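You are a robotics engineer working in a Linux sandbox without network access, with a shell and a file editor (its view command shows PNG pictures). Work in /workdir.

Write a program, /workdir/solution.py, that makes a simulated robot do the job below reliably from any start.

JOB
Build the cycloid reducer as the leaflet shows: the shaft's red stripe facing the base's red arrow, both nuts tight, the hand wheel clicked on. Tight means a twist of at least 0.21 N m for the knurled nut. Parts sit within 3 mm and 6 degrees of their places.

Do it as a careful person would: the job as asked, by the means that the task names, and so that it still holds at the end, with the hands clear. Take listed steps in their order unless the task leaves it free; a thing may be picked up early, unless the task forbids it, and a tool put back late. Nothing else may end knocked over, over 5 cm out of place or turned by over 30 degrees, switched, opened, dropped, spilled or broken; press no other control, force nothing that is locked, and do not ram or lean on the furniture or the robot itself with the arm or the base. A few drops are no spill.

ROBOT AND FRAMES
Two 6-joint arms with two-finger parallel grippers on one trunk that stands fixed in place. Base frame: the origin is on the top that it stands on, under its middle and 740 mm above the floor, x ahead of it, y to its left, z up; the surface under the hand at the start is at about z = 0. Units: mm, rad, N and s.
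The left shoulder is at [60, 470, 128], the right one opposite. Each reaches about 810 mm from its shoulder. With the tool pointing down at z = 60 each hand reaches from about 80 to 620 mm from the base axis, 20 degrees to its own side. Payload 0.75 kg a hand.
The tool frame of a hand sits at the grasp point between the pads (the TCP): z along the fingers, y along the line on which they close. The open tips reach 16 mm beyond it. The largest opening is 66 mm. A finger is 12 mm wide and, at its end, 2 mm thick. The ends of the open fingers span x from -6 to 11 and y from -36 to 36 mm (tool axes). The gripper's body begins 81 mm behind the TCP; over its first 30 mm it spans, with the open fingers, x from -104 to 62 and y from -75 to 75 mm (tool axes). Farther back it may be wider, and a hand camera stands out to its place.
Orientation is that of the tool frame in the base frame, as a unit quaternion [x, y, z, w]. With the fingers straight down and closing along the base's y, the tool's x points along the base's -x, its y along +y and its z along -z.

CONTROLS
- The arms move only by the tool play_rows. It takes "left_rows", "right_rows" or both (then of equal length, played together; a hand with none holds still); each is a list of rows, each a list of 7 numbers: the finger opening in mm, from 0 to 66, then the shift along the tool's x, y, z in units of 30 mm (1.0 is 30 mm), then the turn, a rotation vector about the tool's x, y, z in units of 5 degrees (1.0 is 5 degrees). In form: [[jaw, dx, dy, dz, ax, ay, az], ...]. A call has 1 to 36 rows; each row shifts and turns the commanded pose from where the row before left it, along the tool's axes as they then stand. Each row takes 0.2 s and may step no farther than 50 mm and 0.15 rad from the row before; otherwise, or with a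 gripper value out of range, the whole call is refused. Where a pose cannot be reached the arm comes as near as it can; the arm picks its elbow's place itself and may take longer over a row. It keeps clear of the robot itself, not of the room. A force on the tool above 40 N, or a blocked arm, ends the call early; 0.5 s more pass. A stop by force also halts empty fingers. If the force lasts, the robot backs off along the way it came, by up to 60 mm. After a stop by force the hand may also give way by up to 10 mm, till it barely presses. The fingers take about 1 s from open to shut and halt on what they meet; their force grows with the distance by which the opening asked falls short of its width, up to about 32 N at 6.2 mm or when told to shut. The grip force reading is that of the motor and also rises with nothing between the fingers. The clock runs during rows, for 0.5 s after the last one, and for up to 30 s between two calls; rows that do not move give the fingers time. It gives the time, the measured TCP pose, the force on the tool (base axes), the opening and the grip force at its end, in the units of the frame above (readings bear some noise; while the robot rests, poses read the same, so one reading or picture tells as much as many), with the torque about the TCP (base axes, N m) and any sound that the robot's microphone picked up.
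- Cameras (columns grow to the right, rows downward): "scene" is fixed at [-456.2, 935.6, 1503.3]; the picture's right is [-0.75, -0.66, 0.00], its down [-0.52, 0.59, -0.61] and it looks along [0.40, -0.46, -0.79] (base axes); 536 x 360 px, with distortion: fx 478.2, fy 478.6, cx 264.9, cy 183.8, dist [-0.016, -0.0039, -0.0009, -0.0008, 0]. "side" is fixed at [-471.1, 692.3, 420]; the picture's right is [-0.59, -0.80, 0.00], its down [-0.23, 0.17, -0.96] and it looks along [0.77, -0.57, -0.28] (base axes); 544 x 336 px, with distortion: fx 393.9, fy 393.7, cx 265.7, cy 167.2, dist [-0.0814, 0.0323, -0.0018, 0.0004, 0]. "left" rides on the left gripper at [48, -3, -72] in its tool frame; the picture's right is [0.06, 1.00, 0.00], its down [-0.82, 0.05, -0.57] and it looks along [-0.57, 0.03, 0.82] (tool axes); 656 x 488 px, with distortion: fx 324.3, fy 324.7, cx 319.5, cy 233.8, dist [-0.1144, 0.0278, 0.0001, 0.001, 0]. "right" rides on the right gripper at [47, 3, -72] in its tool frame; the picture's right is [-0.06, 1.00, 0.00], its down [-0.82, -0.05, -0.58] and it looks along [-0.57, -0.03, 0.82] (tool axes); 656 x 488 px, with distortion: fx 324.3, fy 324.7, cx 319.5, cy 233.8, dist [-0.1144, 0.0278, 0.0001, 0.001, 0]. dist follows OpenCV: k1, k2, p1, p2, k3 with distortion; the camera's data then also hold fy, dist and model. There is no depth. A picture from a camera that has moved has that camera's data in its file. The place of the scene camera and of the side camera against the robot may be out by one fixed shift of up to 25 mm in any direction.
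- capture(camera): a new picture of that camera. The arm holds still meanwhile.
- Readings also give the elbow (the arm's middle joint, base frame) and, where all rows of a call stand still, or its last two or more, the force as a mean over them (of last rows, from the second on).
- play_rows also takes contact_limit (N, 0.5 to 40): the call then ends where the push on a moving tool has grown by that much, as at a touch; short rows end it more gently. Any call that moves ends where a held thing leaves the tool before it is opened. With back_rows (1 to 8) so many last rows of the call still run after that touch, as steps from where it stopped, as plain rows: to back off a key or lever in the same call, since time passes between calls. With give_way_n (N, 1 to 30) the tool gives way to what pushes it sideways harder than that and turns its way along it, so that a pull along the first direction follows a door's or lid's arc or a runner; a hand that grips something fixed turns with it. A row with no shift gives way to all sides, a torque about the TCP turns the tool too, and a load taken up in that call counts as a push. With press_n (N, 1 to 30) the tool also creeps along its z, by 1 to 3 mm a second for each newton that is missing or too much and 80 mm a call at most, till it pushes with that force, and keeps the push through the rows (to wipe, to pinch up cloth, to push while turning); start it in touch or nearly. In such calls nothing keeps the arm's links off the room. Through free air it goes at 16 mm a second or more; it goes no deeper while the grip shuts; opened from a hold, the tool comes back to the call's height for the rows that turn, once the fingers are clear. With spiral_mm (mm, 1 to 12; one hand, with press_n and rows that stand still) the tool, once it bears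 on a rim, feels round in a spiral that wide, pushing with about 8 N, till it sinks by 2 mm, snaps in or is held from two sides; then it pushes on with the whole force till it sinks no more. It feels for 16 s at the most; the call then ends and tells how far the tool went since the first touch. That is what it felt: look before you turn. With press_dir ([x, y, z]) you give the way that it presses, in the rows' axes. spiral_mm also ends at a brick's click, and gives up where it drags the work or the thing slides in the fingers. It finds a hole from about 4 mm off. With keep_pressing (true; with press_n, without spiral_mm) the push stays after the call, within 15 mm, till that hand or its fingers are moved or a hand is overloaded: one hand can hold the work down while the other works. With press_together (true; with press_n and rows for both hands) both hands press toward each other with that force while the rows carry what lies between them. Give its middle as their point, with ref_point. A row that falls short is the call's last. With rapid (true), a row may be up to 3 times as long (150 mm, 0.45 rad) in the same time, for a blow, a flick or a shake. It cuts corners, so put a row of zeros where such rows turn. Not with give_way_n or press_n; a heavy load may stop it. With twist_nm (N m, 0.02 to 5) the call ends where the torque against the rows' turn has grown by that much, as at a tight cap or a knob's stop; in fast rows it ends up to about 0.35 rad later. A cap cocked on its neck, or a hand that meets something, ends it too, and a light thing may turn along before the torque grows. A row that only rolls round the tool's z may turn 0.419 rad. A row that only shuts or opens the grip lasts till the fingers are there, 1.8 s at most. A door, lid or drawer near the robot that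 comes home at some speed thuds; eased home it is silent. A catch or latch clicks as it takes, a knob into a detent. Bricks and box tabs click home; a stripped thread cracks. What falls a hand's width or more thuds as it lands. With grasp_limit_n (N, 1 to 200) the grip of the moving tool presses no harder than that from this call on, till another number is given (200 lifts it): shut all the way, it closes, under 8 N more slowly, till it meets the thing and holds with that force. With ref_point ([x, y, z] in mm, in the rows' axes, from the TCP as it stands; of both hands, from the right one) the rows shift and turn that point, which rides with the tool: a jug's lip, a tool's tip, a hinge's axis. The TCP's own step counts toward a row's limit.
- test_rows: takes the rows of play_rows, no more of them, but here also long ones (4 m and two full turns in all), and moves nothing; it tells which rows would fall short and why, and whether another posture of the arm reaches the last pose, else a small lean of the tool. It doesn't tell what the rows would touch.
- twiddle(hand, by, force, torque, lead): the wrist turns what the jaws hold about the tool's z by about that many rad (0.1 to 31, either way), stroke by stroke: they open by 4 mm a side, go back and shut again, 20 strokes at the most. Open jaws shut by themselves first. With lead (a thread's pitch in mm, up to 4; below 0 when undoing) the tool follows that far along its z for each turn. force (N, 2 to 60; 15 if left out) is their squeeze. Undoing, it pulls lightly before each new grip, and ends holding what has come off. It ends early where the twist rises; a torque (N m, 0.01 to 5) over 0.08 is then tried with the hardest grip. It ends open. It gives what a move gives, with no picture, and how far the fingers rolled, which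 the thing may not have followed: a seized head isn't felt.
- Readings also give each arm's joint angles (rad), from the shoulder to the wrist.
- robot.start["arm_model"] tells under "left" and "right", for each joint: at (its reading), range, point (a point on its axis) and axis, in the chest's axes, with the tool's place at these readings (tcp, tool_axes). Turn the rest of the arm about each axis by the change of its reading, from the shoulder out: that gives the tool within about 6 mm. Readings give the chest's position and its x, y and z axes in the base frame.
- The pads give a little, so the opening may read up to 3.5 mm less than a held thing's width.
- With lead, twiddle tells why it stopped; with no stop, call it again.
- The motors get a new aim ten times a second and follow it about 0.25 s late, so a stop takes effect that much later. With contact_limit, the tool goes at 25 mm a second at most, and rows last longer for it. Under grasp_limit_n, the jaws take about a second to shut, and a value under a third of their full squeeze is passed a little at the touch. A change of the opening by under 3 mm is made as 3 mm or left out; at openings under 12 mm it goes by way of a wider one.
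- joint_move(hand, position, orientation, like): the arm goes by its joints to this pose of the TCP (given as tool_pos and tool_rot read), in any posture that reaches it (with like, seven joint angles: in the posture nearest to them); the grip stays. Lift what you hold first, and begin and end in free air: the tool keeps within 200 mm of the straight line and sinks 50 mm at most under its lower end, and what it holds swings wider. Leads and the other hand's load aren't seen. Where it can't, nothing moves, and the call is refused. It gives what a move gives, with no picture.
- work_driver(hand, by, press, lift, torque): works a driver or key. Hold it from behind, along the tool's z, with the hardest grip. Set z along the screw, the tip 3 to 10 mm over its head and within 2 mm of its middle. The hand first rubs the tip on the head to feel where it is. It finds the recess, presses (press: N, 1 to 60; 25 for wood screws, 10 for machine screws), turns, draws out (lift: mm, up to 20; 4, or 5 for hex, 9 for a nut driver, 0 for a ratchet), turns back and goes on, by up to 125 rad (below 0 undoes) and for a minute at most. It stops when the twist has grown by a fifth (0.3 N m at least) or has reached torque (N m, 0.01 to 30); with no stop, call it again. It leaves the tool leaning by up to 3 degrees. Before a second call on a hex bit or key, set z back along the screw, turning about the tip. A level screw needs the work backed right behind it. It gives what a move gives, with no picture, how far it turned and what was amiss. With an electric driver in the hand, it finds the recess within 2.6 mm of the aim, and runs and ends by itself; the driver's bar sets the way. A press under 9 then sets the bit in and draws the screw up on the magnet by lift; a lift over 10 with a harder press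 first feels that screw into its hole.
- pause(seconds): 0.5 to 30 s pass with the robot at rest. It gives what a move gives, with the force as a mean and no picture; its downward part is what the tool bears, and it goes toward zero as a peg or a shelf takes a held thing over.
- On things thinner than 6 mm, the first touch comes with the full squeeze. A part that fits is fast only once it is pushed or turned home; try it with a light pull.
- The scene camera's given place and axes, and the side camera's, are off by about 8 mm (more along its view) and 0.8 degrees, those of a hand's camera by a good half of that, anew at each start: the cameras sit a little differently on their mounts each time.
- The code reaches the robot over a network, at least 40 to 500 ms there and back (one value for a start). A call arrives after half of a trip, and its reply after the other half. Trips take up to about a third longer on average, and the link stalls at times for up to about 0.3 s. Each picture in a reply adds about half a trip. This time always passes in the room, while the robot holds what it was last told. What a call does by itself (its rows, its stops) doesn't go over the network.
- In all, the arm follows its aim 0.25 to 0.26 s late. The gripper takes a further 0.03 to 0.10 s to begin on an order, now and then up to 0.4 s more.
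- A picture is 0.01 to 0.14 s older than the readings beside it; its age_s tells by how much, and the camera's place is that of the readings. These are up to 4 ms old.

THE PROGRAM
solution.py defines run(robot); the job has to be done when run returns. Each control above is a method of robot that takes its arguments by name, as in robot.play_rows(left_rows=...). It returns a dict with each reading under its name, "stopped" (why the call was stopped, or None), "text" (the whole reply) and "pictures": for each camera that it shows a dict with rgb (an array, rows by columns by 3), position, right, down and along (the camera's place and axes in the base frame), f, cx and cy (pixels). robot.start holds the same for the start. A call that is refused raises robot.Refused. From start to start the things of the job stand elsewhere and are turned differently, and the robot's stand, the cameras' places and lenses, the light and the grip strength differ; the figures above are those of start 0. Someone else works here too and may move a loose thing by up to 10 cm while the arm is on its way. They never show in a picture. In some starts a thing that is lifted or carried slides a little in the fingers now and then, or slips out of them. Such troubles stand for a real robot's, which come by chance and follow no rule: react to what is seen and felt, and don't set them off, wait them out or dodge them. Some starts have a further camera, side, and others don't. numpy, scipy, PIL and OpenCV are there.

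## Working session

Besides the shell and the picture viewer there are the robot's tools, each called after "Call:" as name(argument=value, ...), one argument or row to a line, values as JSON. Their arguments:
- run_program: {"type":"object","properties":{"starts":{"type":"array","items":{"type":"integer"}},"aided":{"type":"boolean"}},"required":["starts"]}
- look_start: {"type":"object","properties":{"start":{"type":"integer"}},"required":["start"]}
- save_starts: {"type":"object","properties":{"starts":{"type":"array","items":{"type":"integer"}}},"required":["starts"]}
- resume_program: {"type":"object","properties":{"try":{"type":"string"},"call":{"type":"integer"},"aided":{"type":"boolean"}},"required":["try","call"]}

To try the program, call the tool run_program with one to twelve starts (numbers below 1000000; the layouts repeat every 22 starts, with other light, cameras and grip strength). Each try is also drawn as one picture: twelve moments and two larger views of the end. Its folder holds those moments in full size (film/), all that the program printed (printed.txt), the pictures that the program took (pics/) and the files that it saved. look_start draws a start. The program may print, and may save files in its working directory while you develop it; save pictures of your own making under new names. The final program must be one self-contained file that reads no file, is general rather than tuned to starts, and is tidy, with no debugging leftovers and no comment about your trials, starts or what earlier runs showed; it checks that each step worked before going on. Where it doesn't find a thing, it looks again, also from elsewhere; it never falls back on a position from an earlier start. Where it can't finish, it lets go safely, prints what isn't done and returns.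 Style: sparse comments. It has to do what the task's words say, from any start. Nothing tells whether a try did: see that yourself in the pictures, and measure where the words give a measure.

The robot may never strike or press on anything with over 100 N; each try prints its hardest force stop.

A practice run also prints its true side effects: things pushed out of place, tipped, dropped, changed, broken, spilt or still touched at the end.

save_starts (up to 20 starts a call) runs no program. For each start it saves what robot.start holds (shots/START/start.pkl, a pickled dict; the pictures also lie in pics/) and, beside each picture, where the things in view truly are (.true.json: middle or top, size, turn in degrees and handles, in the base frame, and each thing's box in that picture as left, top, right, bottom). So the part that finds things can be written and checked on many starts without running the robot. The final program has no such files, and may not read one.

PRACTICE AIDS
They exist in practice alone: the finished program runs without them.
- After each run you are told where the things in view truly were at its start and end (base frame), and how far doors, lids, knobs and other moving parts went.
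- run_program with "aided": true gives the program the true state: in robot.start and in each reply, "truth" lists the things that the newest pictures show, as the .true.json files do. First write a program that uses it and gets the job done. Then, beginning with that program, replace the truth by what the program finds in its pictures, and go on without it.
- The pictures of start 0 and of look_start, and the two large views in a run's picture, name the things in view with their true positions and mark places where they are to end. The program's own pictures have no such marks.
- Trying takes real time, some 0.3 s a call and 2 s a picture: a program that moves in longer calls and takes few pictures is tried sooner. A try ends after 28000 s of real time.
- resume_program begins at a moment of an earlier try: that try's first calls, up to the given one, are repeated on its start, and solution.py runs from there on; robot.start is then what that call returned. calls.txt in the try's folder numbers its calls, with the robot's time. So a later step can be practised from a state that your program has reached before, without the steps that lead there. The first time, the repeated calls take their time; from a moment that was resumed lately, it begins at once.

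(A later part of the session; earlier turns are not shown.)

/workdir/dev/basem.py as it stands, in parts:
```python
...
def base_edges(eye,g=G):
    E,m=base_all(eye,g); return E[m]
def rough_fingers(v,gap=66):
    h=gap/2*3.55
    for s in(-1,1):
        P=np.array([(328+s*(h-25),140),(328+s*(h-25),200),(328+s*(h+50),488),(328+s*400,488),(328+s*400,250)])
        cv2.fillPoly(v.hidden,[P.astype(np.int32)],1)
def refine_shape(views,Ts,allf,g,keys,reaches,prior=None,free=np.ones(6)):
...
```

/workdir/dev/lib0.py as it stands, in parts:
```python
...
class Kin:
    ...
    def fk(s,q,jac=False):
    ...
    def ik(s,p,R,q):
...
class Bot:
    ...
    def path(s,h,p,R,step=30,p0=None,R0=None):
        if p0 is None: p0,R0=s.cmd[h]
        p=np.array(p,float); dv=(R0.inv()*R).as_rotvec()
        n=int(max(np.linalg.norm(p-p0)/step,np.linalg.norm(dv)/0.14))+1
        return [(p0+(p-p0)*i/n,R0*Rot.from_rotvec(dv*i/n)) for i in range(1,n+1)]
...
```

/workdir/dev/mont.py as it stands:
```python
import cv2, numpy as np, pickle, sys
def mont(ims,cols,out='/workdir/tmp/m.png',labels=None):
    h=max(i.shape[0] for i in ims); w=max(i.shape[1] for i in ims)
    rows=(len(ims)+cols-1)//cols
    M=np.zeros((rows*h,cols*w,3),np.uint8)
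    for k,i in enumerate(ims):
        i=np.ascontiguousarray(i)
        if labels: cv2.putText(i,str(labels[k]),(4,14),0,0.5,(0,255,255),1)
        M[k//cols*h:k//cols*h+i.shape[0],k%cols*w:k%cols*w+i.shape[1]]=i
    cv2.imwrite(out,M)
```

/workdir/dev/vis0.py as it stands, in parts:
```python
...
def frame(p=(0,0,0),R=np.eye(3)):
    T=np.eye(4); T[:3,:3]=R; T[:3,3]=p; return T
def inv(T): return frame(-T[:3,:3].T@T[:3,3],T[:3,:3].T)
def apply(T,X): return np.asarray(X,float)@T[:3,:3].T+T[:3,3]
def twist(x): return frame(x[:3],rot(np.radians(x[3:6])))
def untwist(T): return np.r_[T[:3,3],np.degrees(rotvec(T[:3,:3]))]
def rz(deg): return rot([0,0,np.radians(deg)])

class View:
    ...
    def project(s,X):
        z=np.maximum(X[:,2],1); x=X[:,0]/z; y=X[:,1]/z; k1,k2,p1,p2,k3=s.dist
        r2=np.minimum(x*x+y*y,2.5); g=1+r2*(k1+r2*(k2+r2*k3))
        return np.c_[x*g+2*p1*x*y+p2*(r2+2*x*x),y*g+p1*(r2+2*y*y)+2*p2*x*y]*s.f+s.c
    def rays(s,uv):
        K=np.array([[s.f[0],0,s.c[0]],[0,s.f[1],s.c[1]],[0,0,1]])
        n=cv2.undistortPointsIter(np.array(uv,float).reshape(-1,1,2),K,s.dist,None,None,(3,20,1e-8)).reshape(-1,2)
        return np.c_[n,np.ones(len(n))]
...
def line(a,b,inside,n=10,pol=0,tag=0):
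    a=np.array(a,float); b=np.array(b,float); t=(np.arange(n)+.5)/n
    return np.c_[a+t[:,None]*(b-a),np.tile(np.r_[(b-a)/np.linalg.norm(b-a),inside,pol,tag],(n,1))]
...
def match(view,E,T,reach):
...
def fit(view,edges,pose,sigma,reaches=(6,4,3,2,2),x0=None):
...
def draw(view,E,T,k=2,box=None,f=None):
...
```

View /workdir/tmp/m.png

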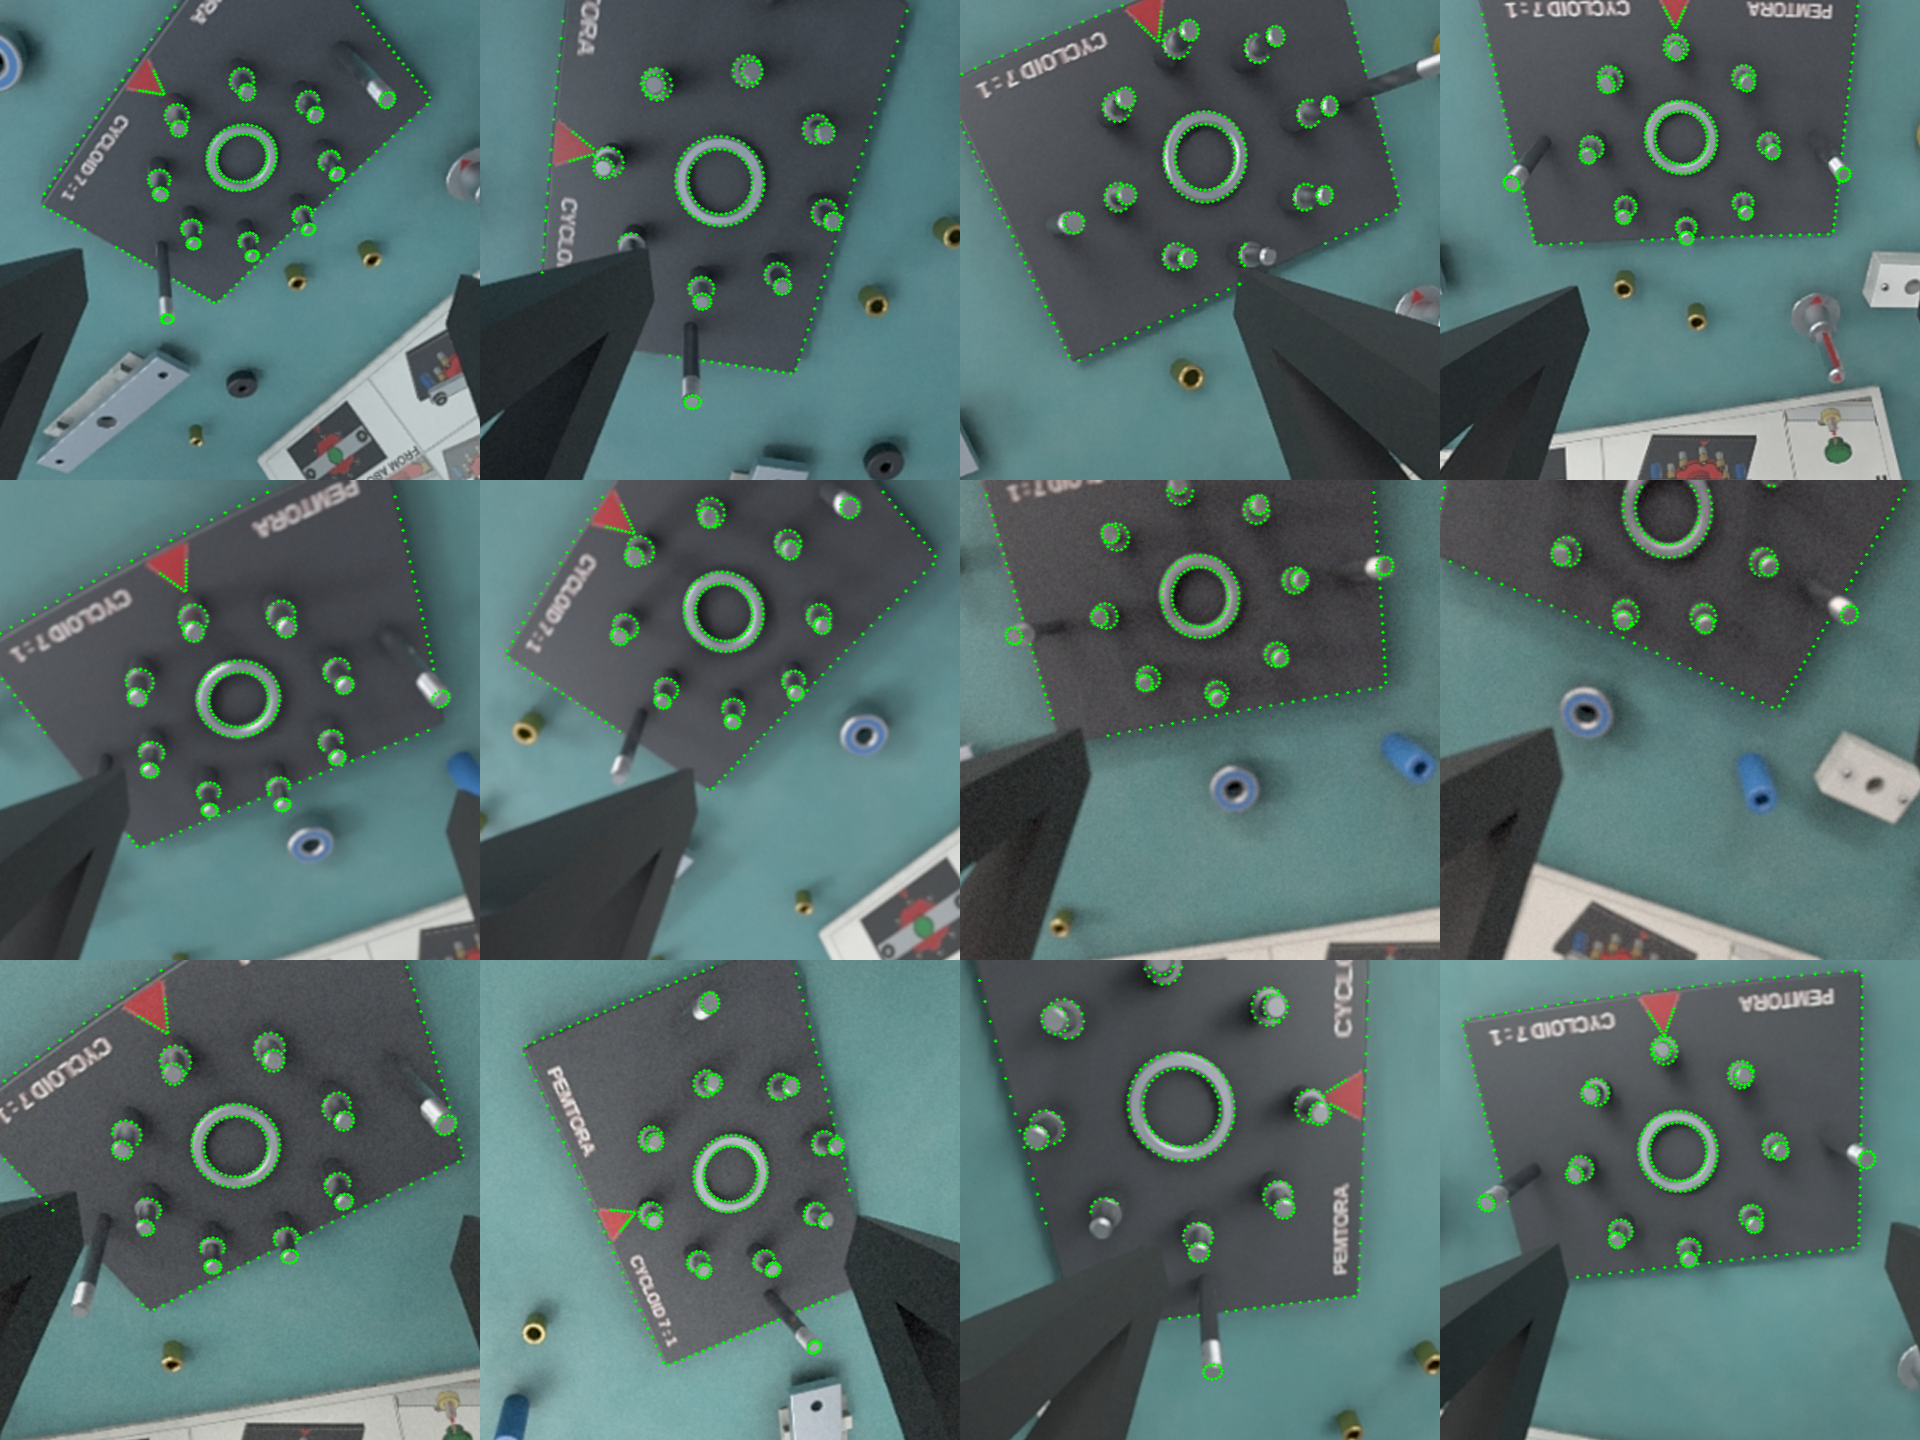

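```bash
cd /workdir; cat > tmp/a.py <<'EOF'
import sys; sys.path.insert(0,'dev')
from basem import *
from mont import *
out=pickle.load(open('tmp/basefits.pkl','rb'))
D={st:pickle.load(open(f'runs/007_start{st}/log.pkl','rb')) for st in (12,19,2)}
sel=[o for o in out if o['score']>0.55 and o['tag']=='base'][::2]
views=[View(D[o['st']]['log'][o['i']]['pic']) for o in sel]
for v in views: rough_fingers(v)
Ts=[o['T'] for o in sel]
g=dict(G,Rp=50,zp=44.6,zs=28.4,rs=6.15,ro=21,zr=15.1,zri=15,ya=-57,wa=7,hy1=66,hy2=78,rst=3.5,zst=84.4,zt=10,zb=1)
keys=[k for k in g if k not in('zt','Rp')]
for i,v in enumerate(views): Ts[i]=fit(v,lambda e:base_edges(e,g),lambda x:Ts[i]@twist(x),[20,20,10,3,3,3],(8,6,4,3,2))['T']
refine_shape(views,Ts,base_all,g,keys,(3,3,2,2,2,2,2,2))
for o in out:
    v=View(D[o['st']]['log'][o['i']]['pic']); rough_fingers(v)
    best=None
    for dx,dy in [(0,0)]+[(10*np.cos(a),10*np.sin(a)) for a in np.arange(6)*np.pi/3]:
        f=fit(v,lambda e:base_edges(e,g),lambda x:o['T']@twist(x),[20,20,10,3,3,3],(10,8,6,4,3,2,2),[dx,dy,0,0,0,0])
        if f and (best is None or f['score']>best['score']): best=f
        if best and best['score']>0.75: break
    f=fit(v,lambda e:base_edges(e,g),lambda x:best['T']@twist(x),[20,20,10,3,3,3],(2,2,2))
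    o.update(T=f['T'],score=f['score'],H=f['H'])
print(np.round([o['score'] for o in out],2))
pickle.dump(out,open('tmp/basefits2.pkl','wb'))
EOF
python3 tmp/a.py
cat > tmp/b.py <<'EOF'
import sys; sys.path.insert(0,'dev')
from basem import *
from lib0 import Kin
import pickle
from scipy.optimize import least_squares
np.set_printoptions(precision=2,suppress=True,linewidth=200)
out=pickle.load(open('tmp/basefits2.pkl','rb'))
for st in (12,19,2):
    d=pickle.load(open(f'runs/007_start{st}/log.pkl','rb'))
    for h in('left','right'):
        k=Kin(d['start'],h)
        O=[o for o in out if o['st']==st and o['hand']==h and o['score']>0.7]
        print(st,h,'same-pose: camera in base vs reading')
        S=[]
        for o in O:
            l=d['log'][o['i']]; v=View(l['pic']); o['C']=v.T
            if o['tag']=='same':
                S.append(untwist(v.T@o['T']))
        S=np.array(S); print((S-S.mean(0))[:,[0,1,2,3,4,5]].T) if st==12 else print(S.std(0))
EOF
python3 tmp/b.py
```

```text
{'Rp': 50.0, 'rp': 3.98, 'zp': 44.61, 'rs': 6.16, 'zs': 28.37, 'ro': 20.98, 'ri': 15.24, 'zr': 15.21, 'zri': 15.08, 'Rs': 80.11, 'rst': 3.34, 'zst': 84.53, 'ya': -56.98, 'wa': 7.12, 'hy1': 65.93, 'hy2': 77.72, 'zt': 10.0, 'zb': 1.7, 'hx': 99.71} {1: 0.83, 2: 0.95, 3: 0.89, 4: 0.9, 5: 0.62, 7: 0.93, 8: 0.92, 9: 0.94}
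[0.93 0.96 0.88 0.96 0.96 0.9  0.7  0.92 0.59 0.95 0.8  0.77 0.83 0.84
 0.87 0.89 0.93 0.94 0.85 0.92 0.93 0.94 0.89 0.9  0.89 0.89 0.9  0.89
 0.9  0.88 0.88 0.9  0.89 0.9  0.85 0.87 0.93 0.88 0.93 0.86 0.95 0.89
 0.87 0.93 0.89 0.89 0.94 0.88 0.92 0.9  0.88 0.92 0.93 0.91 0.84 0.69
 0.89 0.89 0.88 0.9  0.91 0.89 0.89 0.89 0.86 0.89 0.9  0.9  0.91 0.92
 0.88 0.92 0.93 0.9  0.9  0.9  0.85 0.87 0.85 0.9  0.89 0.93 0.9  0.88
 0.9  0.93 0.95 0.93 0.8  0.91 0.92 0.89 0.9  0.88 0.88 0.88 0.9  0.88
 0.9  0.9  0.89 0.9  0.74 0.85 0.82 0.83 0.79 0.84 0.83 0.84 0.82 0.7
 0.81 0.86 0.85 0.83 0.84 0.82 0.81 0.89 0.74 0.82 0.86 0.89 0.84 0.82
 0.86 0.86 0.92 0.87 0.83 0.83 0.83 0.9  0.87 0.86 0.94 0.93 0.86 0.94
 0.9  0.86 0.87 0.79 0.83 0.81 0.85 0.89 0.93 0.93 0.84 0.86 0.9  0.89
 0.93 0.83 0.79 0.75 0.88 0.88 0.89 0.9  0.87 0.88 0.87 0.88 0.89 0.9
 0.9  0.9  0.83 0.94 0.88 0.89 0.91 0.9  0.91 0.94 0.9  0.92 0.87 0.91
 0.94 0.92 0.85 0.78 0.98 0.95 0.95 0.93 0.92 0.92 0.9  0.9  0.91 0.91
 0.93 0.89 0.9  0.92 0.89 0.91 0.9  0.91]
12 left same-pose: camera in base vs reading
[[ 0.14 -0.04 -0.02 -0.14  0.05  0.38 -0.25  0.02  0.1   0.03 -0.05 -0.22]
 [-0.16 -0.27  0.18  0.11 -0.24 -0.26  0.29 -0.35 -0.16  0.49  0.22  0.15]
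 [ 0.17 -0.14 -0.11 -0.1   0.05  0.24 -0.07  0.15  0.19 -0.17 -0.19 -0.02]
 [ 0.04  0.    0.04 -0.04  0.02  0.04 -0.06  0.02  0.03 -0.05 -0.02 -0.03]
 [-0.01 -0.02 -0.01  0.03 -0.02 -0.05  0.04 -0.03 -0.03  0.03  0.02  0.04]
 [ 0.   -0.   -0.01  0.    0.01 -0.01  0.03  0.01 -0.02 -0.01 -0.01  0.01]]
12 right same-pose: camera in base vs reading
[[-0.1  -0.24  0.03 -0.02  0.08  0.05 -0.15  0.02 -0.26  0.35  0.07  0.16]
 [ 0.11  0.36  0.02  0.27 -0.1  -0.09  0.01 -0.22  0.23 -0.17 -0.21 -0.22]
 [ 0.17  0.05  0.05  0.19  0.   -0.1  -0.01 -0.12 -0.09 -0.02  0.01 -0.12]
 [-0.   -0.02  0.01  0.02  0.01 -0.02 -0.02 -0.   -0.03  0.04 -0.    0.01]
 [-0.02 -0.02  0.03 -0.02  0.02 -0.04 -0.03  0.04 -0.01  0.01  0.03 -0.  ]
 [-0.02  0.   -0.01  0.04 -0.    0.    0.01 -0.02  0.04 -0.02 -0.01 -0.03]]
19 left same-pose: camera in base vs reading
[0.22 0.23 0.14 0.05 0.03 0.02]
19 right same-pose: camera in base vs reading
[0.27 0.13 0.26 0.05 0.03 0.04]
2 left same-pose: camera in base vs reading
[0.22 0.12 0.18 0.05 0.03 0.03]
2 right same-pose: camera in base vs reading
[0.1  0.27 0.13 0.03 0.07 0.02]
```

```bash
cd /workdir; cat > tmp/b.py <<'EOF'
import sys; sys.path.insert(0,'dev')
from basem import *
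from lib0 import Kin
import pickle
from scipy.optimize import least_squares
np.set_printoptions(precision=2,suppress=True,linewidth=200)
out=pickle.load(open('tmp/basefits2.pkl','rb'))
def grav(k,q):
    p,R,J,A,P=k.fk(q,True)
    pts=[(1,(P[1]+P[2])/2,0.8),(2,P[2]*.6+P[4]*.4,0.8),(4,P[4]*.7+p*.3,0.9)]
    t=np.zeros(6)
    for last,c,m in pts:
        for j in range(last+1+(last==4)): t[j]+=A[j]@np.cross(c-P[j],[0,0,-9.81*m])/1000
    return t
for st in (12,19,2):
    d=pickle.load(open(f'runs/007_start{st}/log.pkl','rb'))
    b=d['start']['truth'][0]; B0=frame([*b['centre'][:2],0],rz(b['yaw']))@frame([0,6,0])
    for h in('left','right'):
        k=Kin(d['start'],h)
        O=[o for o in out if o['st']==st and o['hand']==h and o['score']>0.75]
        O=[o for o in O if o['tag']=='base']+[o for o in O if o['tag']=='same'][:2]
        Ms=[]
        for o in O:
            l=d['log'][o['i']]; o['C']=View(l['pic']).T; r=l['r']
            Tt=frame(r[h+'_tool_pos'],Rot.from_quat(r[h+'_tool_rot']).as_matrix()); Ms.append(inv(Tt)@o['C'])
        M=frame(np.mean([m[:3,3] for m in Ms],0),Rot.from_matrix([m[:3,:3] for m in Ms]).mean().as_matrix())
        for o in O:
            Tt=o['C']@inv(M); q=np.array(d['log'][o['i']]['r'][h+'_joint angles'])[Kin.J]
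            o['q']=k.ik(Tt[:3,3],Tt[:3,:3],q); o['g']=grav(k,o['q'])
        def errs(x):
            E=[]
            for o in O:
                q=o['q']+np.radians(x[:6]+x[6:12]*o['g']+x[18:24]*np.tanh(o['g']/0.02))
                C=frame(*k.fk(q))@M@twist(x[12:18])
                E.append(untwist(inv(o['T'])@inv(C)@B0))
            return np.array(E)
        for name,sg in (('off',[2]*6+[1e-3]*6+[4,4,4,.4,.4,.4]+[1e-3]*6),('off+flex',[2]*6+[1e-3,.5,.5,2,2,1e-3]+[4,4,4,.4,.4,.4]+[1e-3]*6),('+lash',[2]*6+[1e-3,.5,.5,2,2,1e-3]+[4,4,4,.4,.4,.4]+[1e-3,1e-3,1e-3,1,1,1e-3])):
            sg=np.array(sg)
            r=least_squares(lambda x:np.r_[(errs(x*sg)/[.3,.3,.3,.1,.1,.1]).ravel(),x],np.zeros(24)); x=r.x*sg
            print(st,h,name,'rms',errs(x).std(0),'off',x[:6],'flex',x[7:11] if 'off'!=name else '','mount',x[12:18],x[21:23] if name=='+lash' else '')
EOF
python3 tmp/b.py
```

```text
12 left off rms [0.41 0.64 0.38 0.17 0.15 0.07] off [ 0.25 -0.25  0.59 -0.21 -1.03 -1.98] flex  mount [-2.73 -1.09  7.18 -0.38 -0.71 -0.38] 
12 left off+flex rms [0.44 0.4  0.34 0.13 0.15 0.08] off [ 0.29 -0.82  0.6  -0.3  -0.96 -1.95] flex [0.04 0.02 1.53 0.47] mount [-2.91 -1.74  9.31 -0.28 -0.69 -0.36] 
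12 left +lash rms [0.45 0.4  0.34 0.13 0.15 0.08] off [ 0.3  -0.82  0.65 -0.3  -0.97 -1.94] flex [0.04 0.01 1.54 0.06] mount [-2.88 -1.71  9.3  -0.28 -0.69 -0.36] [-0.    0.03]
12 right off rms [0.48 0.52 0.61 0.12 0.16 0.09] off [ 0.07 -0.45  0.58  1.45 -1.64 -0.84] flex  mount [ 3.53 -1.35 -2.2  -0.34  0.09 -0.02] 
12 right off+flex rms [0.4  0.38 0.54 0.14 0.15 0.09] off [ 0.05 -1.28  0.52  1.51 -1.6  -0.83] flex [0.06 0.05 1.54 0.83] mount [ 4.09 -2.23  0.43 -0.17 -0.01 -0.09] 
12 right +lash rms [0.4  0.38 0.54 0.14 0.14 0.09] off [ 0.05 -1.27  0.54  1.51 -1.6  -0.83] flex [0.06 0.04 1.39 1.04] mount [ 4.07 -2.21  0.42 -0.18 -0.01 -0.09] [ 0.01 -0.02]
19 left off rms [0.42 0.28 0.5  0.2  0.15 0.06] off [ 0.19  0.03 -0.33 -1.19  0.58 -3.16] flex  mount [-2.81 -5.83 -3.56 -0.19 -0.29 -0.02] 
19 left off+flex rms [0.28 0.21 0.48 0.21 0.14 0.06] off [ 0.2   0.16 -0.86 -1.24  0.77 -3.18] flex [-0.02  0.09  0.56  0.9 ] mount [-2.92 -6.4  -2.49 -0.16 -0.3  -0.03] 
19 left +lash rms [0.27 0.22 0.48 0.21 0.14 0.06] off [ 0.2   0.14 -0.8  -1.22  0.76 -3.18] flex [-0.02  0.08 -0.31  1.02] mount [-2.96 -6.39 -2.41 -0.16 -0.3  -0.02] [ 0.07 -0.01]
19 right off rms [0.26 0.34 0.34 0.18 0.15 0.08] off [ 1.12  0.58 -0.1  -1.71 -1.13  0.19] flex  mount [-3.13  5.62  2.93 -0.44 -0.55 -0.34] 
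19 right off+flex rms [0.29 0.34 0.36 0.17 0.13 0.09] off [ 1.11  0.84  0.93 -1.7  -1.3   0.19] flex [-0.03 -0.24 -0.17 -0.34] mount [-3.2   6.11  2.04 -0.48 -0.54 -0.34] 
19 right +lash rms [0.28 0.35 0.34 0.17 0.13 0.09] off [ 1.11  0.81  0.84 -1.7  -1.3   0.19] flex [-0.03 -0.22  0.2  -0.84] mount [-3.17  6.1   2.02 -0.47 -0.55 -0.34] [-0.03  0.04]
2 left off rms [0.43 0.38 0.4  0.17 0.13 0.08] off [ 0.61 -0.12  0.41 -1.56 -1.05  1.9 ] flex  mount [ 0.65  2.44 10.51  0.28  0.12 -0.01] 
2 left off+flex rms [0.27 0.23 0.39 0.16 0.12 0.09] off [ 0.64 -0.33  0.29 -1.63 -0.93  1.89] flex [0.   0.01 1.   1.57] mount [ 0.39  1.65 12.39  0.36  0.14  0.  ] 
2 left +lash rms [0.27 0.23 0.39 0.16 0.12 0.09] off [ 0.64 -0.33  0.29 -1.62 -0.93  1.89] flex [0.   0.02 1.06 1.31] mount [ 0.41  1.65 12.38  0.36  0.14  0.  ] [-0.    0.01]
2 right off rms [0.36 0.38 0.47 0.12 0.11 0.03] off [-0.31  0.51 -0.36 -0.41  0.92 -2.8 ] flex  mount [-3.05  0.9  -6.63 -0.45  0.14 -0.01] 
2 right off+flex rms [0.27 0.33 0.27 0.12 0.11 0.03] off [-0.31  1.31  0.75 -0.4   0.91 -2.81] flex [-0.08 -0.34 -0.42  0.24] mount [-3.24  1.09 -7.63 -0.54  0.16  0.01] 
2 right +lash rms [0.27 0.32 0.27 0.12 0.11 0.03] off [-0.31  1.31  0.75 -0.4   0.91 -2.82] flex [-0.08 -0.34 -0.65  0.49] mount [-3.24  1.09 -7.6  -0.54  0.17  0.01] [ 0.02 -0.02]
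```

```bash
cd /workdir; cat > tmp/c.py <<'EOF'
import sys; sys.path.insert(0,'dev')
from basem import *
from mont import *
from scipy.optimize import least_squares
np.set_printoptions(precision=2,suppress=True,linewidth=200)
def nominal(pic,r,h):
    Tt=frame(r[h+'_tool_pos'],Rot.from_quat(r[h+'_tool_rot']).as_matrix()); return inv(Tt)@View(pic).T
sets=[]
for st in (12,19,2):
    d=pickle.load(open(f'runs/007_start{st}/log.pkl','rb'))
    for h in('left','right'):
        S=[l for l in d['log'] if l['kind']=='shot' and l['tag']=='jaw' and l['hand']==h][:5]
        sets.append(dict(name=(st,h),M=nominal(d['start']['pictures'][h],d['start'],h),obs=[(View(l['pic']),l['r'][h+'_finger_gap']) for l in S]))
for st in range(22):
    s=pickle.load(open(f'shots/{st}/start.pkl','rb'))
    for h in('left','right'):
        if st not in (12,19,2): sets.append(dict(name=(st,h),M=nominal(s['pictures'][h],s,h),obs=[(View(s['pictures'][h]),66)]))
print(np.array([np.r_[s['M'][:3,3],s['M'][:3,2]*100,s['obs'][0][0].f[0]] for s in sets[:14]]))
g=dict(ax=11,ay=0,az=10,bx=-2,by=0,bz=16,cx=14,cy=10,cz=-15,dx=-10,dy=0,dz=-25)
def fing(gap,g):
    E=[]
    for s in(-1,1):
        P={k:np.array([g[k+'x'],s*(gap/2+g[k+'y']),g[k+'z']]) for k in 'abcd'}
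        ins=(P['a']+P['c']+P['d'])/3
        E+=[line(P['a'],P['c'],ins,30,-1,1),line(P['a'],P['b'],ins,10,-1,2),line(P['b'],P['d'],ins,30,-1,3)]
    return np.vstack(E)
# hand-picked start for the shape
v=sets[0]['obs'][0][0]; M=sets[0]['M']@twist([-2.7,-1.1,7.5,-.38,-.71,-.38])
def tri(uvs):
    A=np.zeros((3,3));b=np.zeros(3)
    for uv,s,gap in uvs:
        d=M[:3,:3]@v.rays([uv])[0]; d/=np.linalg.norm(d); o=M[:3,3]-[0,s*gap/2,0]
        d=d*[1,s,1]; o=o*[1,s,1]; P=np.eye(3)-np.outer(d,d); A+=P;b+=P@o
    return np.linalg.solve(A,b)
print('A',tri([((217,156),-1,66),((454,172),1,66),((310,160),-1,14),((363,164),1,14)]),'B',tri([((219,186),-1,66),((445,203),1,66),((310,190),-1,14),((358,195),1,14)]))
pickle.dump(sets,open('tmp/sets.pkl','wb'))
ims=[cv2.resize((255*(s['obs'][k][0].rgb[130:260,170:500,::-1]/255.)**0.5).astype(np.uint8),None,fx=3,fy=3,interpolation=cv2.INTER_CUBIC) for s,k in((sets[0],0),(sets[0],4),(sets[3],1),(sets[5],3))]
mont(ims,2)
EOF
python3 tmp/c.py
```

```text
[[ 47.72  -3.79 -70.46 -57.25   3.57  81.91 324.3 ]
 [ 46.93   1.88 -71.64 -57.27  -3.31  81.91 324.3 ]
 [ 47.62  -3.63 -70.85 -57.21   3.59  81.94 324.3 ]
 [ 47.22   2.18 -71.44 -57.09  -3.41  82.03 324.3 ]
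 [ 48.47  -3.09 -70.65 -57.57   3.42  81.7  324.3 ]
 [ 48.27   2.36 -71.93 -57.57  -3.62  81.68 324.3 ]
 [ 48.26  -2.13 -70.44 -57.3    3.41  81.89 324.3 ]
 [ 48.47   2.78 -71.45 -57.52  -3.44  81.73 324.3 ]
 [ 47.51  -3.8  -70.43 -57.31   3.58  81.87 324.3 ]
 [ 46.73   2.1  -71.93 -57.38  -3.29  81.84 324.3 ]
 [ 47.87  -3.63 -70.95 -57.43   3.3   81.8  324.3 ]
 [ 46.82   2.21 -71.84 -57.42  -3.67  81.79 324.3 ]
 [ 48.23  -3.35 -70.63 -57.35   3.63  81.84 324.3 ]
 [ 47.83   2.16 -71.93 -57.29  -3.36  81.9  324.3 ]]
A [ 8.45  0.62 21.47] B [-0.48  0.24 19.91]
```

View /workdir/tmp/m.png

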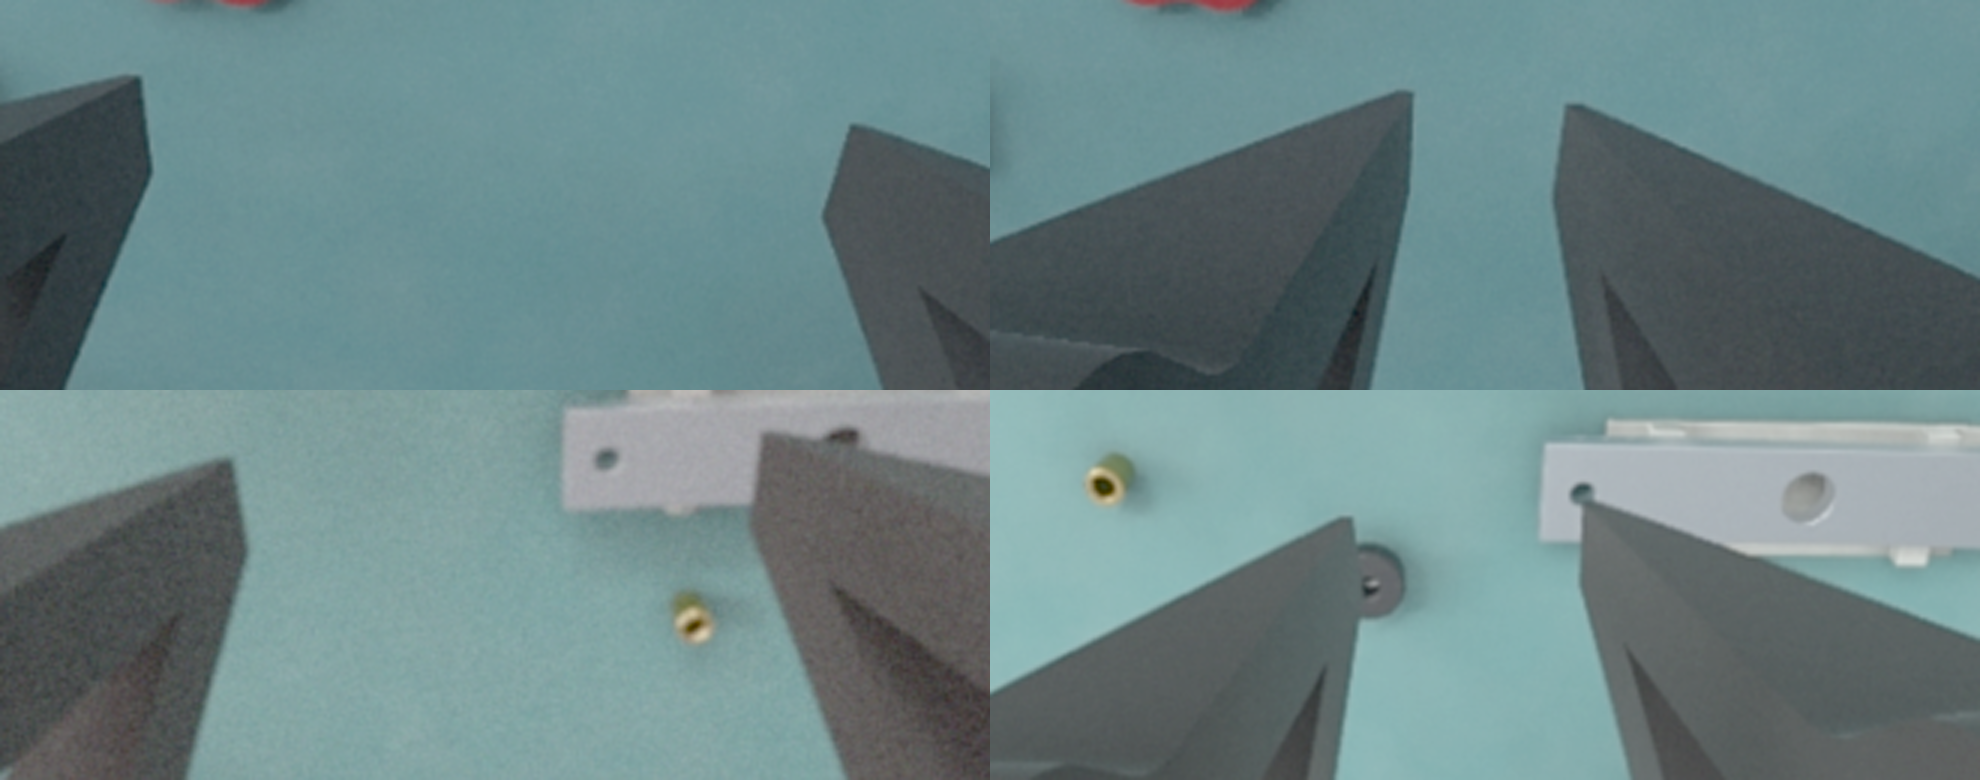

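```bash
cd /workdir; cat > tmp/c.py <<'EOF'
import sys; sys.path.insert(0,'dev')
from basem import *
from mont import *
np.set_printoptions(precision=2,suppress=True,linewidth=200)
sets=pickle.load(open('tmp/sets.pkl','rb'))
v=sets[0]['obs'][0][0]; M=sets[0]['M']@twist([-2.7,-1.1,7.5,-.38,-.71,-.38])
def atz(uv,z,s,gap):
    d=M[:3,:3]@v.rays([uv])[0]; P=M[:3,3]+d*(z-M[2,3])/d[2]; P[1]=s*P[1]-gap/2; return P
def aty(uv,y):
    d=M[:3,:3]@v.rays([uv])[0]; return M[:3,3]+d*(y-M[1,3])/d[1]
print(aty((152,372),-34),aty((502,372),34))
for z in(0,-10,-20): print(atz((90,195),z,-1,66),atz((600,223),z,1,66))
g=dict(ax=8.45,ay=0.4,az=21.4,ex=8.4,ey=2.2,ez=21.4,bx=-.5,by=0.3,bz=20,cx=14.5,cy=14,cz=-5,dx=-9,dy=1,dz=-20)
g.update(zip(('cx','cy','cz'),atz((90,195),-5,-1,66))); P=aty((152,372),-34); g.update(dx=P[0],dz=P[2])
def fing(gap,g):
    E=[]
    for s in(-1,1):
        P={k:np.array([g[k+'x'],s*(gap/2+g[k+'y']),g[k+'z']]) for k in 'abcde'}
        ins=(P['a']+P['c']+P['d'])/3
        E+=[line(P['e']*.95+.05*P['c'],P['c'],ins,30,-1,1),line(P['a']*.85+.15*P['b'],P['b']*.9+.1*P['a'],ins,10,-1,2),line(P['b']*.97+.03*P['d'],P['d'],ins,30,-1,3)]
    return np.vstack(E)
keys=[k for k in g if k not in('cz','dz')]
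SG=np.array([3,3,5,.3,.3,.3])
def initial(s):
    v,gap=s['obs'][0]; best=None
    for dz in(-8,0,8):
      for dx in (-4,0,4):
        for dy in(-4,0,4):
            f=fit(v,lambda e:fing(gap,g),lambda x:inv(s['M']@twist(x)),SG,(14,10,6,4,3,2),[dx,dy,dz,0,0,0])
            if f and(best is None or f['score']>best['score']): best=f
            if best and best['score']>0.9: break
    s['x']=best['x']; s['score']=best['score']
def joint(sets,reaches):
    for reach in reaches:
        HH=np.eye(len(keys))*0.3; bb=np.zeros(len(keys)); blocks=[]
        for s in sets:
            A=np.diag(1/SG**2); bp=s['x']/SG**2; Bm=np.zeros((6,len(keys))); sc=[]
            pose=lambda x:inv(s['M']@twist(x))
            for v,gap in s['obs']:
                E=fing(gap,g); idx,uv,n,w=match(v,E,pose(s['x']),reach)
                res=lambda T,X:((v.project(apply(T,X))-uv)*n).sum(1)
                r=res(pose(s['x']),E[idx,:3]); sc.append(((abs(r)<.8)&(w>.3)).mean())
                Jp=np.array([(res(pose(s['x']+0.01*e),E[idx,:3])-r)/0.01 for e in np.eye(6)]).T
                Jg=np.array([(res(pose(s['x']),fing(gap,{**g,k:g[k]+0.01})[idx,:3])-r)/0.01 for k in keys]).T
                W=w/(1+(r/max(0.7,reach*0.4))**2)**2
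                A=A+(Jp.T*W)@Jp; Bm+=(Jp.T*W)@Jg; bp=bp+(Jp.T*W)@r; HH+=(Jg.T*W)@Jg; bb+=(Jg.T*W)@r
            A=np.linalg.inv(A); HH-=Bm.T@A@Bm; bb-=Bm.T@A@bp; blocks.append((A,Bm,bp)); s['score']=np.mean(sc)
        dg=-np.linalg.solve(HH,bb)
        for k,d in zip(keys,dg): g[k]+=d
        for s,(A,Bm,bp) in zip(sets,blocks): s['x']=s['x']-A@(bp+Bm@dg)
    print({k:round(float(x),2) for k,x in g.items()}); print(np.array([s['score'] for s in sets]))
sets[0]['x']=np.array([-2.7,-1.1,7.5,-.38,-.71,-.38]); joint(sets[:1],(10,8,8,6,4,3,2))
for s in sets[1:6]: initial(s)
joint(sets[:6],(4,3,3,2,2,2))
for s in sets[6:]: initial(s)
joint(sets,(4,3,3,2,2,2,2,2))
X=np.array([s['x'] for s in sets]); print(X[:6]); print(X.mean(0),X.std(0),abs(X).max(0))
ims=[draw(s['obs'][k][0],fing(s['obs'][k][1],g),inv(s['M']@twist(s['x'])),1) for s,k in((sets[0],0),(sets[1],4),(sets[3],1),(sets[5],3),(sets[10],0),(sets[21],0))]
mont(ims,3)
EOF
time python3 tmp/c.py
```

```text
[-10.45 -34.   -32.97] [-12.94  34.   -28.37]
[ 6.53 26.46  0.  ] [ 7.05 32.53  0.  ]
[ 12.44  18.11 -10.  ] [ 12.88  21.26 -10.  ]
[ 18.35   9.76 -20.  ] [ 18.7    9.98 -20.  ]
{'ax': 8.4, 'ay': -0.07, 'az': 18.95, 'ex': 10.25, 'ey': 1.12, 'ez': 20.86, 'bx': 0.79, 'by': -0.09, 'bz': 19.1, 'cx': 15.21, 'cy': 12.62, 'cz': -5.0, 'dx': -18.55, 'dy': 5.25, 'dz': -32.97}
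[1.]
{'ax': 8.37, 'ay': -0.07, 'az': 17.03, 'ex': 9.5, 'ey': 0.34, 'ez': 20.35, 'bx': 0.39, 'by': -0.11, 'bz': 17.12, 'cx': 14.5, 'cy': 11.52, 'cz': -5.0, 'dx': -18.03, 'dy': 5.0, 'dz': -32.97}
[0.99 0.98 1.   0.98 0.99 0.98]
{'ax': 8.33, 'ay': -0.06, 'az': 15.96, 'ex': 7.77, 'ey': 0.19, 'ez': 19.92, 'bx': -1.2, 'by': -0.1, 'bz': 15.99, 'cx': 12.81, 'cy': 10.97, 'cz': -5.0, 'dx': -19.02, 'dy': 4.87, 'dz': -32.97}
[0.98 0.97 0.99 0.98 0.98 0.97 0.96 0.96 0.97 0.93 0.96 0.99 0.99 0.98 0.98 0.97 0.95 0.96 0.97 0.95 0.97 0.94 0.8  0.98 0.97 0.98 0.99 0.96 0.99 0.96 0.98 0.93 0.98 0.96 0.99 0.95 0.98 0.98 0.94
 0.94 0.97 0.96 0.99 0.98]
[[-2.52  1.86  4.9  -0.21 -0.37 -0.64]
 [ 4.84 -0.64 -3.3  -0.12  0.02 -0.41]
 [-3.75 -3.13 -6.19  0.01  0.19 -0.32]
 [-3.08  5.16  3.67 -0.42 -0.45 -0.59]
 [ 0.56  5.37  8.29  0.36  0.34 -0.28]
 [-2.61  1.41 -6.05 -0.15 -0.05  0.3 ]]
[-0.18  0.01  0.01 -0.01  0.01 -0.1 ] [2.77 3.18 6.25 0.19 0.29 0.3 ] [ 4.84  9.58 15.53  0.42  0.68  0.7 ]
real	0m8.956s
user	0m8.872s
sys	0m0.178s
```

```bash
cd /workdir; cat >> tmp/c.py <<'EOF'
print(X[0::2].mean(0),X[1::2].mean(0))
pickle.dump({s['name']:s['M']@twist(s['x']) for s in sets},open('tmp/mounts.pkl','wb'))
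EOF
python3 tmp/c.py | tail -1; python3 - <<'EOF'
s=open('/workdir/tmp/b.py').read()
i=s.index("        def errs(x):")
s=s[:i]+'''        Mf=pickle.load(open('tmp/mounts.pkl','rb'))[(st,h)]
        def errs(x):
            E=[]
            for o in O:
                q=o['q']+np.radians(x[:6]+x[6:12]*o['g'])
                C=frame(*k.fk(q))@Mf@twist(x[12:18])
                E.append(untwist(inv(o['T'])@inv(C)@B0@twist(x[18:24])))
            return np.array(E)
        for name,sg in (('off',[2]*6+[1e-3]*6+[.3,.3,.3,.15,.15,.15]+[.4,.4,1e-3,1e-3,1e-3,.3]),('flex',[2]*6+[1e-3,.3,.3,2,2,1e-3]+[.3,.3,.3,.15,.15,.15]+[.4,.4,1e-3,1e-3,1e-3,.3]),('free',[2]*6+[1e-3,.3,.3,2,2,1e-3]+[3,3,3,.15,.15,.15]+[.4,.4,2,1e-3,1e-3,.3])):
            sg=np.array(sg)
            r=least_squares(lambda x:np.r_[(errs(x*sg)/[.3,.3,.3,.1,.1,.1]).ravel(),x],np.zeros(24)); x=r.x*sg
            print(st,h,name,'rms',errs(x).std(0),'off',x[:6],'flex',x[7:11],'mount',Mf[:3,:3]@x[12:15],x[15:18],x[20].round(1))
'''
open('/workdir/tmp/b.py','w').write(s)
EOF
python3 tmp/b.py
```

```text
[-0.06  0.66  0.35 -0.05  0.2  -0.13] [-0.29 -0.65 -0.33  0.03 -0.18 -0.07]
12 left off rms [0.4  0.37 0.37 0.15 0.13 0.09] off [ 0.24  0.02  0.51 -0.27 -1.34 -2.76] flex [-0. -0.  0. -0.] mount [-0.01 -0.27  1.37] [-0.16 -0.18 -0.04] 0.0
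12 left flex rms [0.39 0.35 0.34 0.14 0.13 0.09] off [ 0.24  0.16  0.91 -0.29 -1.34 -2.73] flex [-0.02 -0.11  0.33  0.05] mount [-0.03 -0.26  1.49] [-0.16 -0.18 -0.05] 0.0
12 left free rms [0.34 0.31 0.34 0.12 0.12 0.08] off [ 0.26 -0.81  0.23 -0.3  -0.93 -2.83] flex [ 0.03  0.09  0.6  -0.09] mount [-0.41 -0.56  2.32] [-0.11 -0.11 -0.06] 3.9
12 right off rms [0.46 0.32 0.55 0.11 0.15 0.1 ] off [ 0.07 -0.29  0.46  1.47 -1.84 -0.79] flex [-0. -0.  0.  0.] mount [-0.08 -0.8   0.28] [-0.21  0.04  0.23] 0.0
12 right flex rms [0.42 0.3  0.55 0.11 0.14 0.1 ] off [ 0.06 -0.39  0.58  1.5  -1.83 -0.8 ] flex [ 0.   -0.02  0.53  0.33] mount [-0.08 -0.8   0.72] [-0.19  0.02  0.21] 0.0
12 right free rms [0.39 0.34 0.53 0.12 0.15 0.08] off [ 0.07 -0.96  0.14  1.49 -1.58 -0.57] flex [0.04 0.1  0.69 0.18] mount [-0.35 -0.89  0.76] [-0.14  0.11  0.08] 2.7
19 left off rms [0.43 0.29 0.54 0.2  0.15 0.06] off [ 0.14  0.31 -0.4  -1.16  0.43 -3.68] flex [-0.  0. -0.  0.] mount [0.13 0.36 1.8 ] [-0.24 -0.22 -0.24] 0.0
19 left flex rms [0.35 0.29 0.5  0.2  0.14 0.06] off [ 0.12  1.12 -0.82 -1.17  0.51 -3.71] flex [-0.07  0.02 -0.47  0.42] mount [0.13 0.34 1.31] [-0.23 -0.25 -0.25] 0.0
19 left free rms [0.24 0.21 0.48 0.2  0.12 0.06] off [ 0.15  0.16 -1.01 -1.18  0.81 -3.65] flex [-0.02  0.12 -0.33  0.04] mount [-0.29  0.36  1.59] [-0.16 -0.27 -0.16] 4.0
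19 right off rms [0.24 0.32 0.31 0.17 0.15 0.09] off [ 1.14  0.44  0.01 -1.73 -1.13  0.06] flex [ 0. -0.  0. -0.] mount [ 0.32 -0.25 -0.2 ] [-0.15  0.06  0.09] 0.0
19 right flex rms [0.25 0.32 0.35 0.16 0.12 0.09] off [ 1.14  0.36  1.09 -1.72 -1.25  0.04] flex [-0.01 -0.24  0.31 -0.11] mount [ 0.29 -0.23 -0.26] [-0.16  0.05  0.09] -0.0
19 right free rms [0.25 0.31 0.35 0.15 0.12 0.09] off [ 1.14  0.53  1.08 -1.73 -1.27  0.09] flex [-0.02 -0.25 -0.18 -0.49] mount [ 0.46 -0.4  -2.1 ] [-0.19  0.09  0.07] 1.3
2 left off rms [0.4  0.28 0.45 0.15 0.12 0.08] off [ 0.6   0.22  0.24 -1.57 -1.23  1.89] flex [-0.  0. -0.  0.] mount [ 0.33 -0.51  1.25] [ 0.08 -0.09  0.03] 0.0
2 left flex rms [0.29 0.26 0.38 0.15 0.12 0.09] off [ 0.6   0.91  0.04 -1.58 -1.17  1.84] flex [-0.07 -0.02 -0.21  0.67] mount [ 0.33 -0.52  1.09] [ 0.1  -0.1   0.02] 0.0
2 left free rms [0.26 0.18 0.38 0.14 0.11 0.09] off [ 0.59 -0.03 -0.   -1.58 -0.93  1.71] flex [-0.02  0.05  0.    0.61] mount [ 0.   -0.99  1.54] [ 0.15 -0.   -0.01] 3.5
2 right off rms [0.32 0.33 0.36 0.12 0.11 0.03] off [-0.29  0.37 -0.21 -0.41  1.   -3.03] flex [-0. -0.  0.  0.] mount [ 0.98 -0.06  0.27] [-0.24  0.07  0.05] 0.0
2 right flex rms [0.26 0.28 0.27 0.11 0.1  0.03] off [-0.3   0.8   1.06 -0.41  0.93 -3.11] flex [-0.06 -0.36 -0.01  0.42] mount [ 0.97 -0.02  0.1 ] [-0.25  0.07  0.04] 0.0
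2 right free rms [0.25 0.28 0.26 0.11 0.09 0.03] off [-0.31  0.85  1.   -0.4   0.97 -3.1 ] flex [-0.06 -0.35 -0.06  0.37] mount [ 1.32 -0.06 -0.2 ] [-0.3   0.08  0.04] 0.2
```

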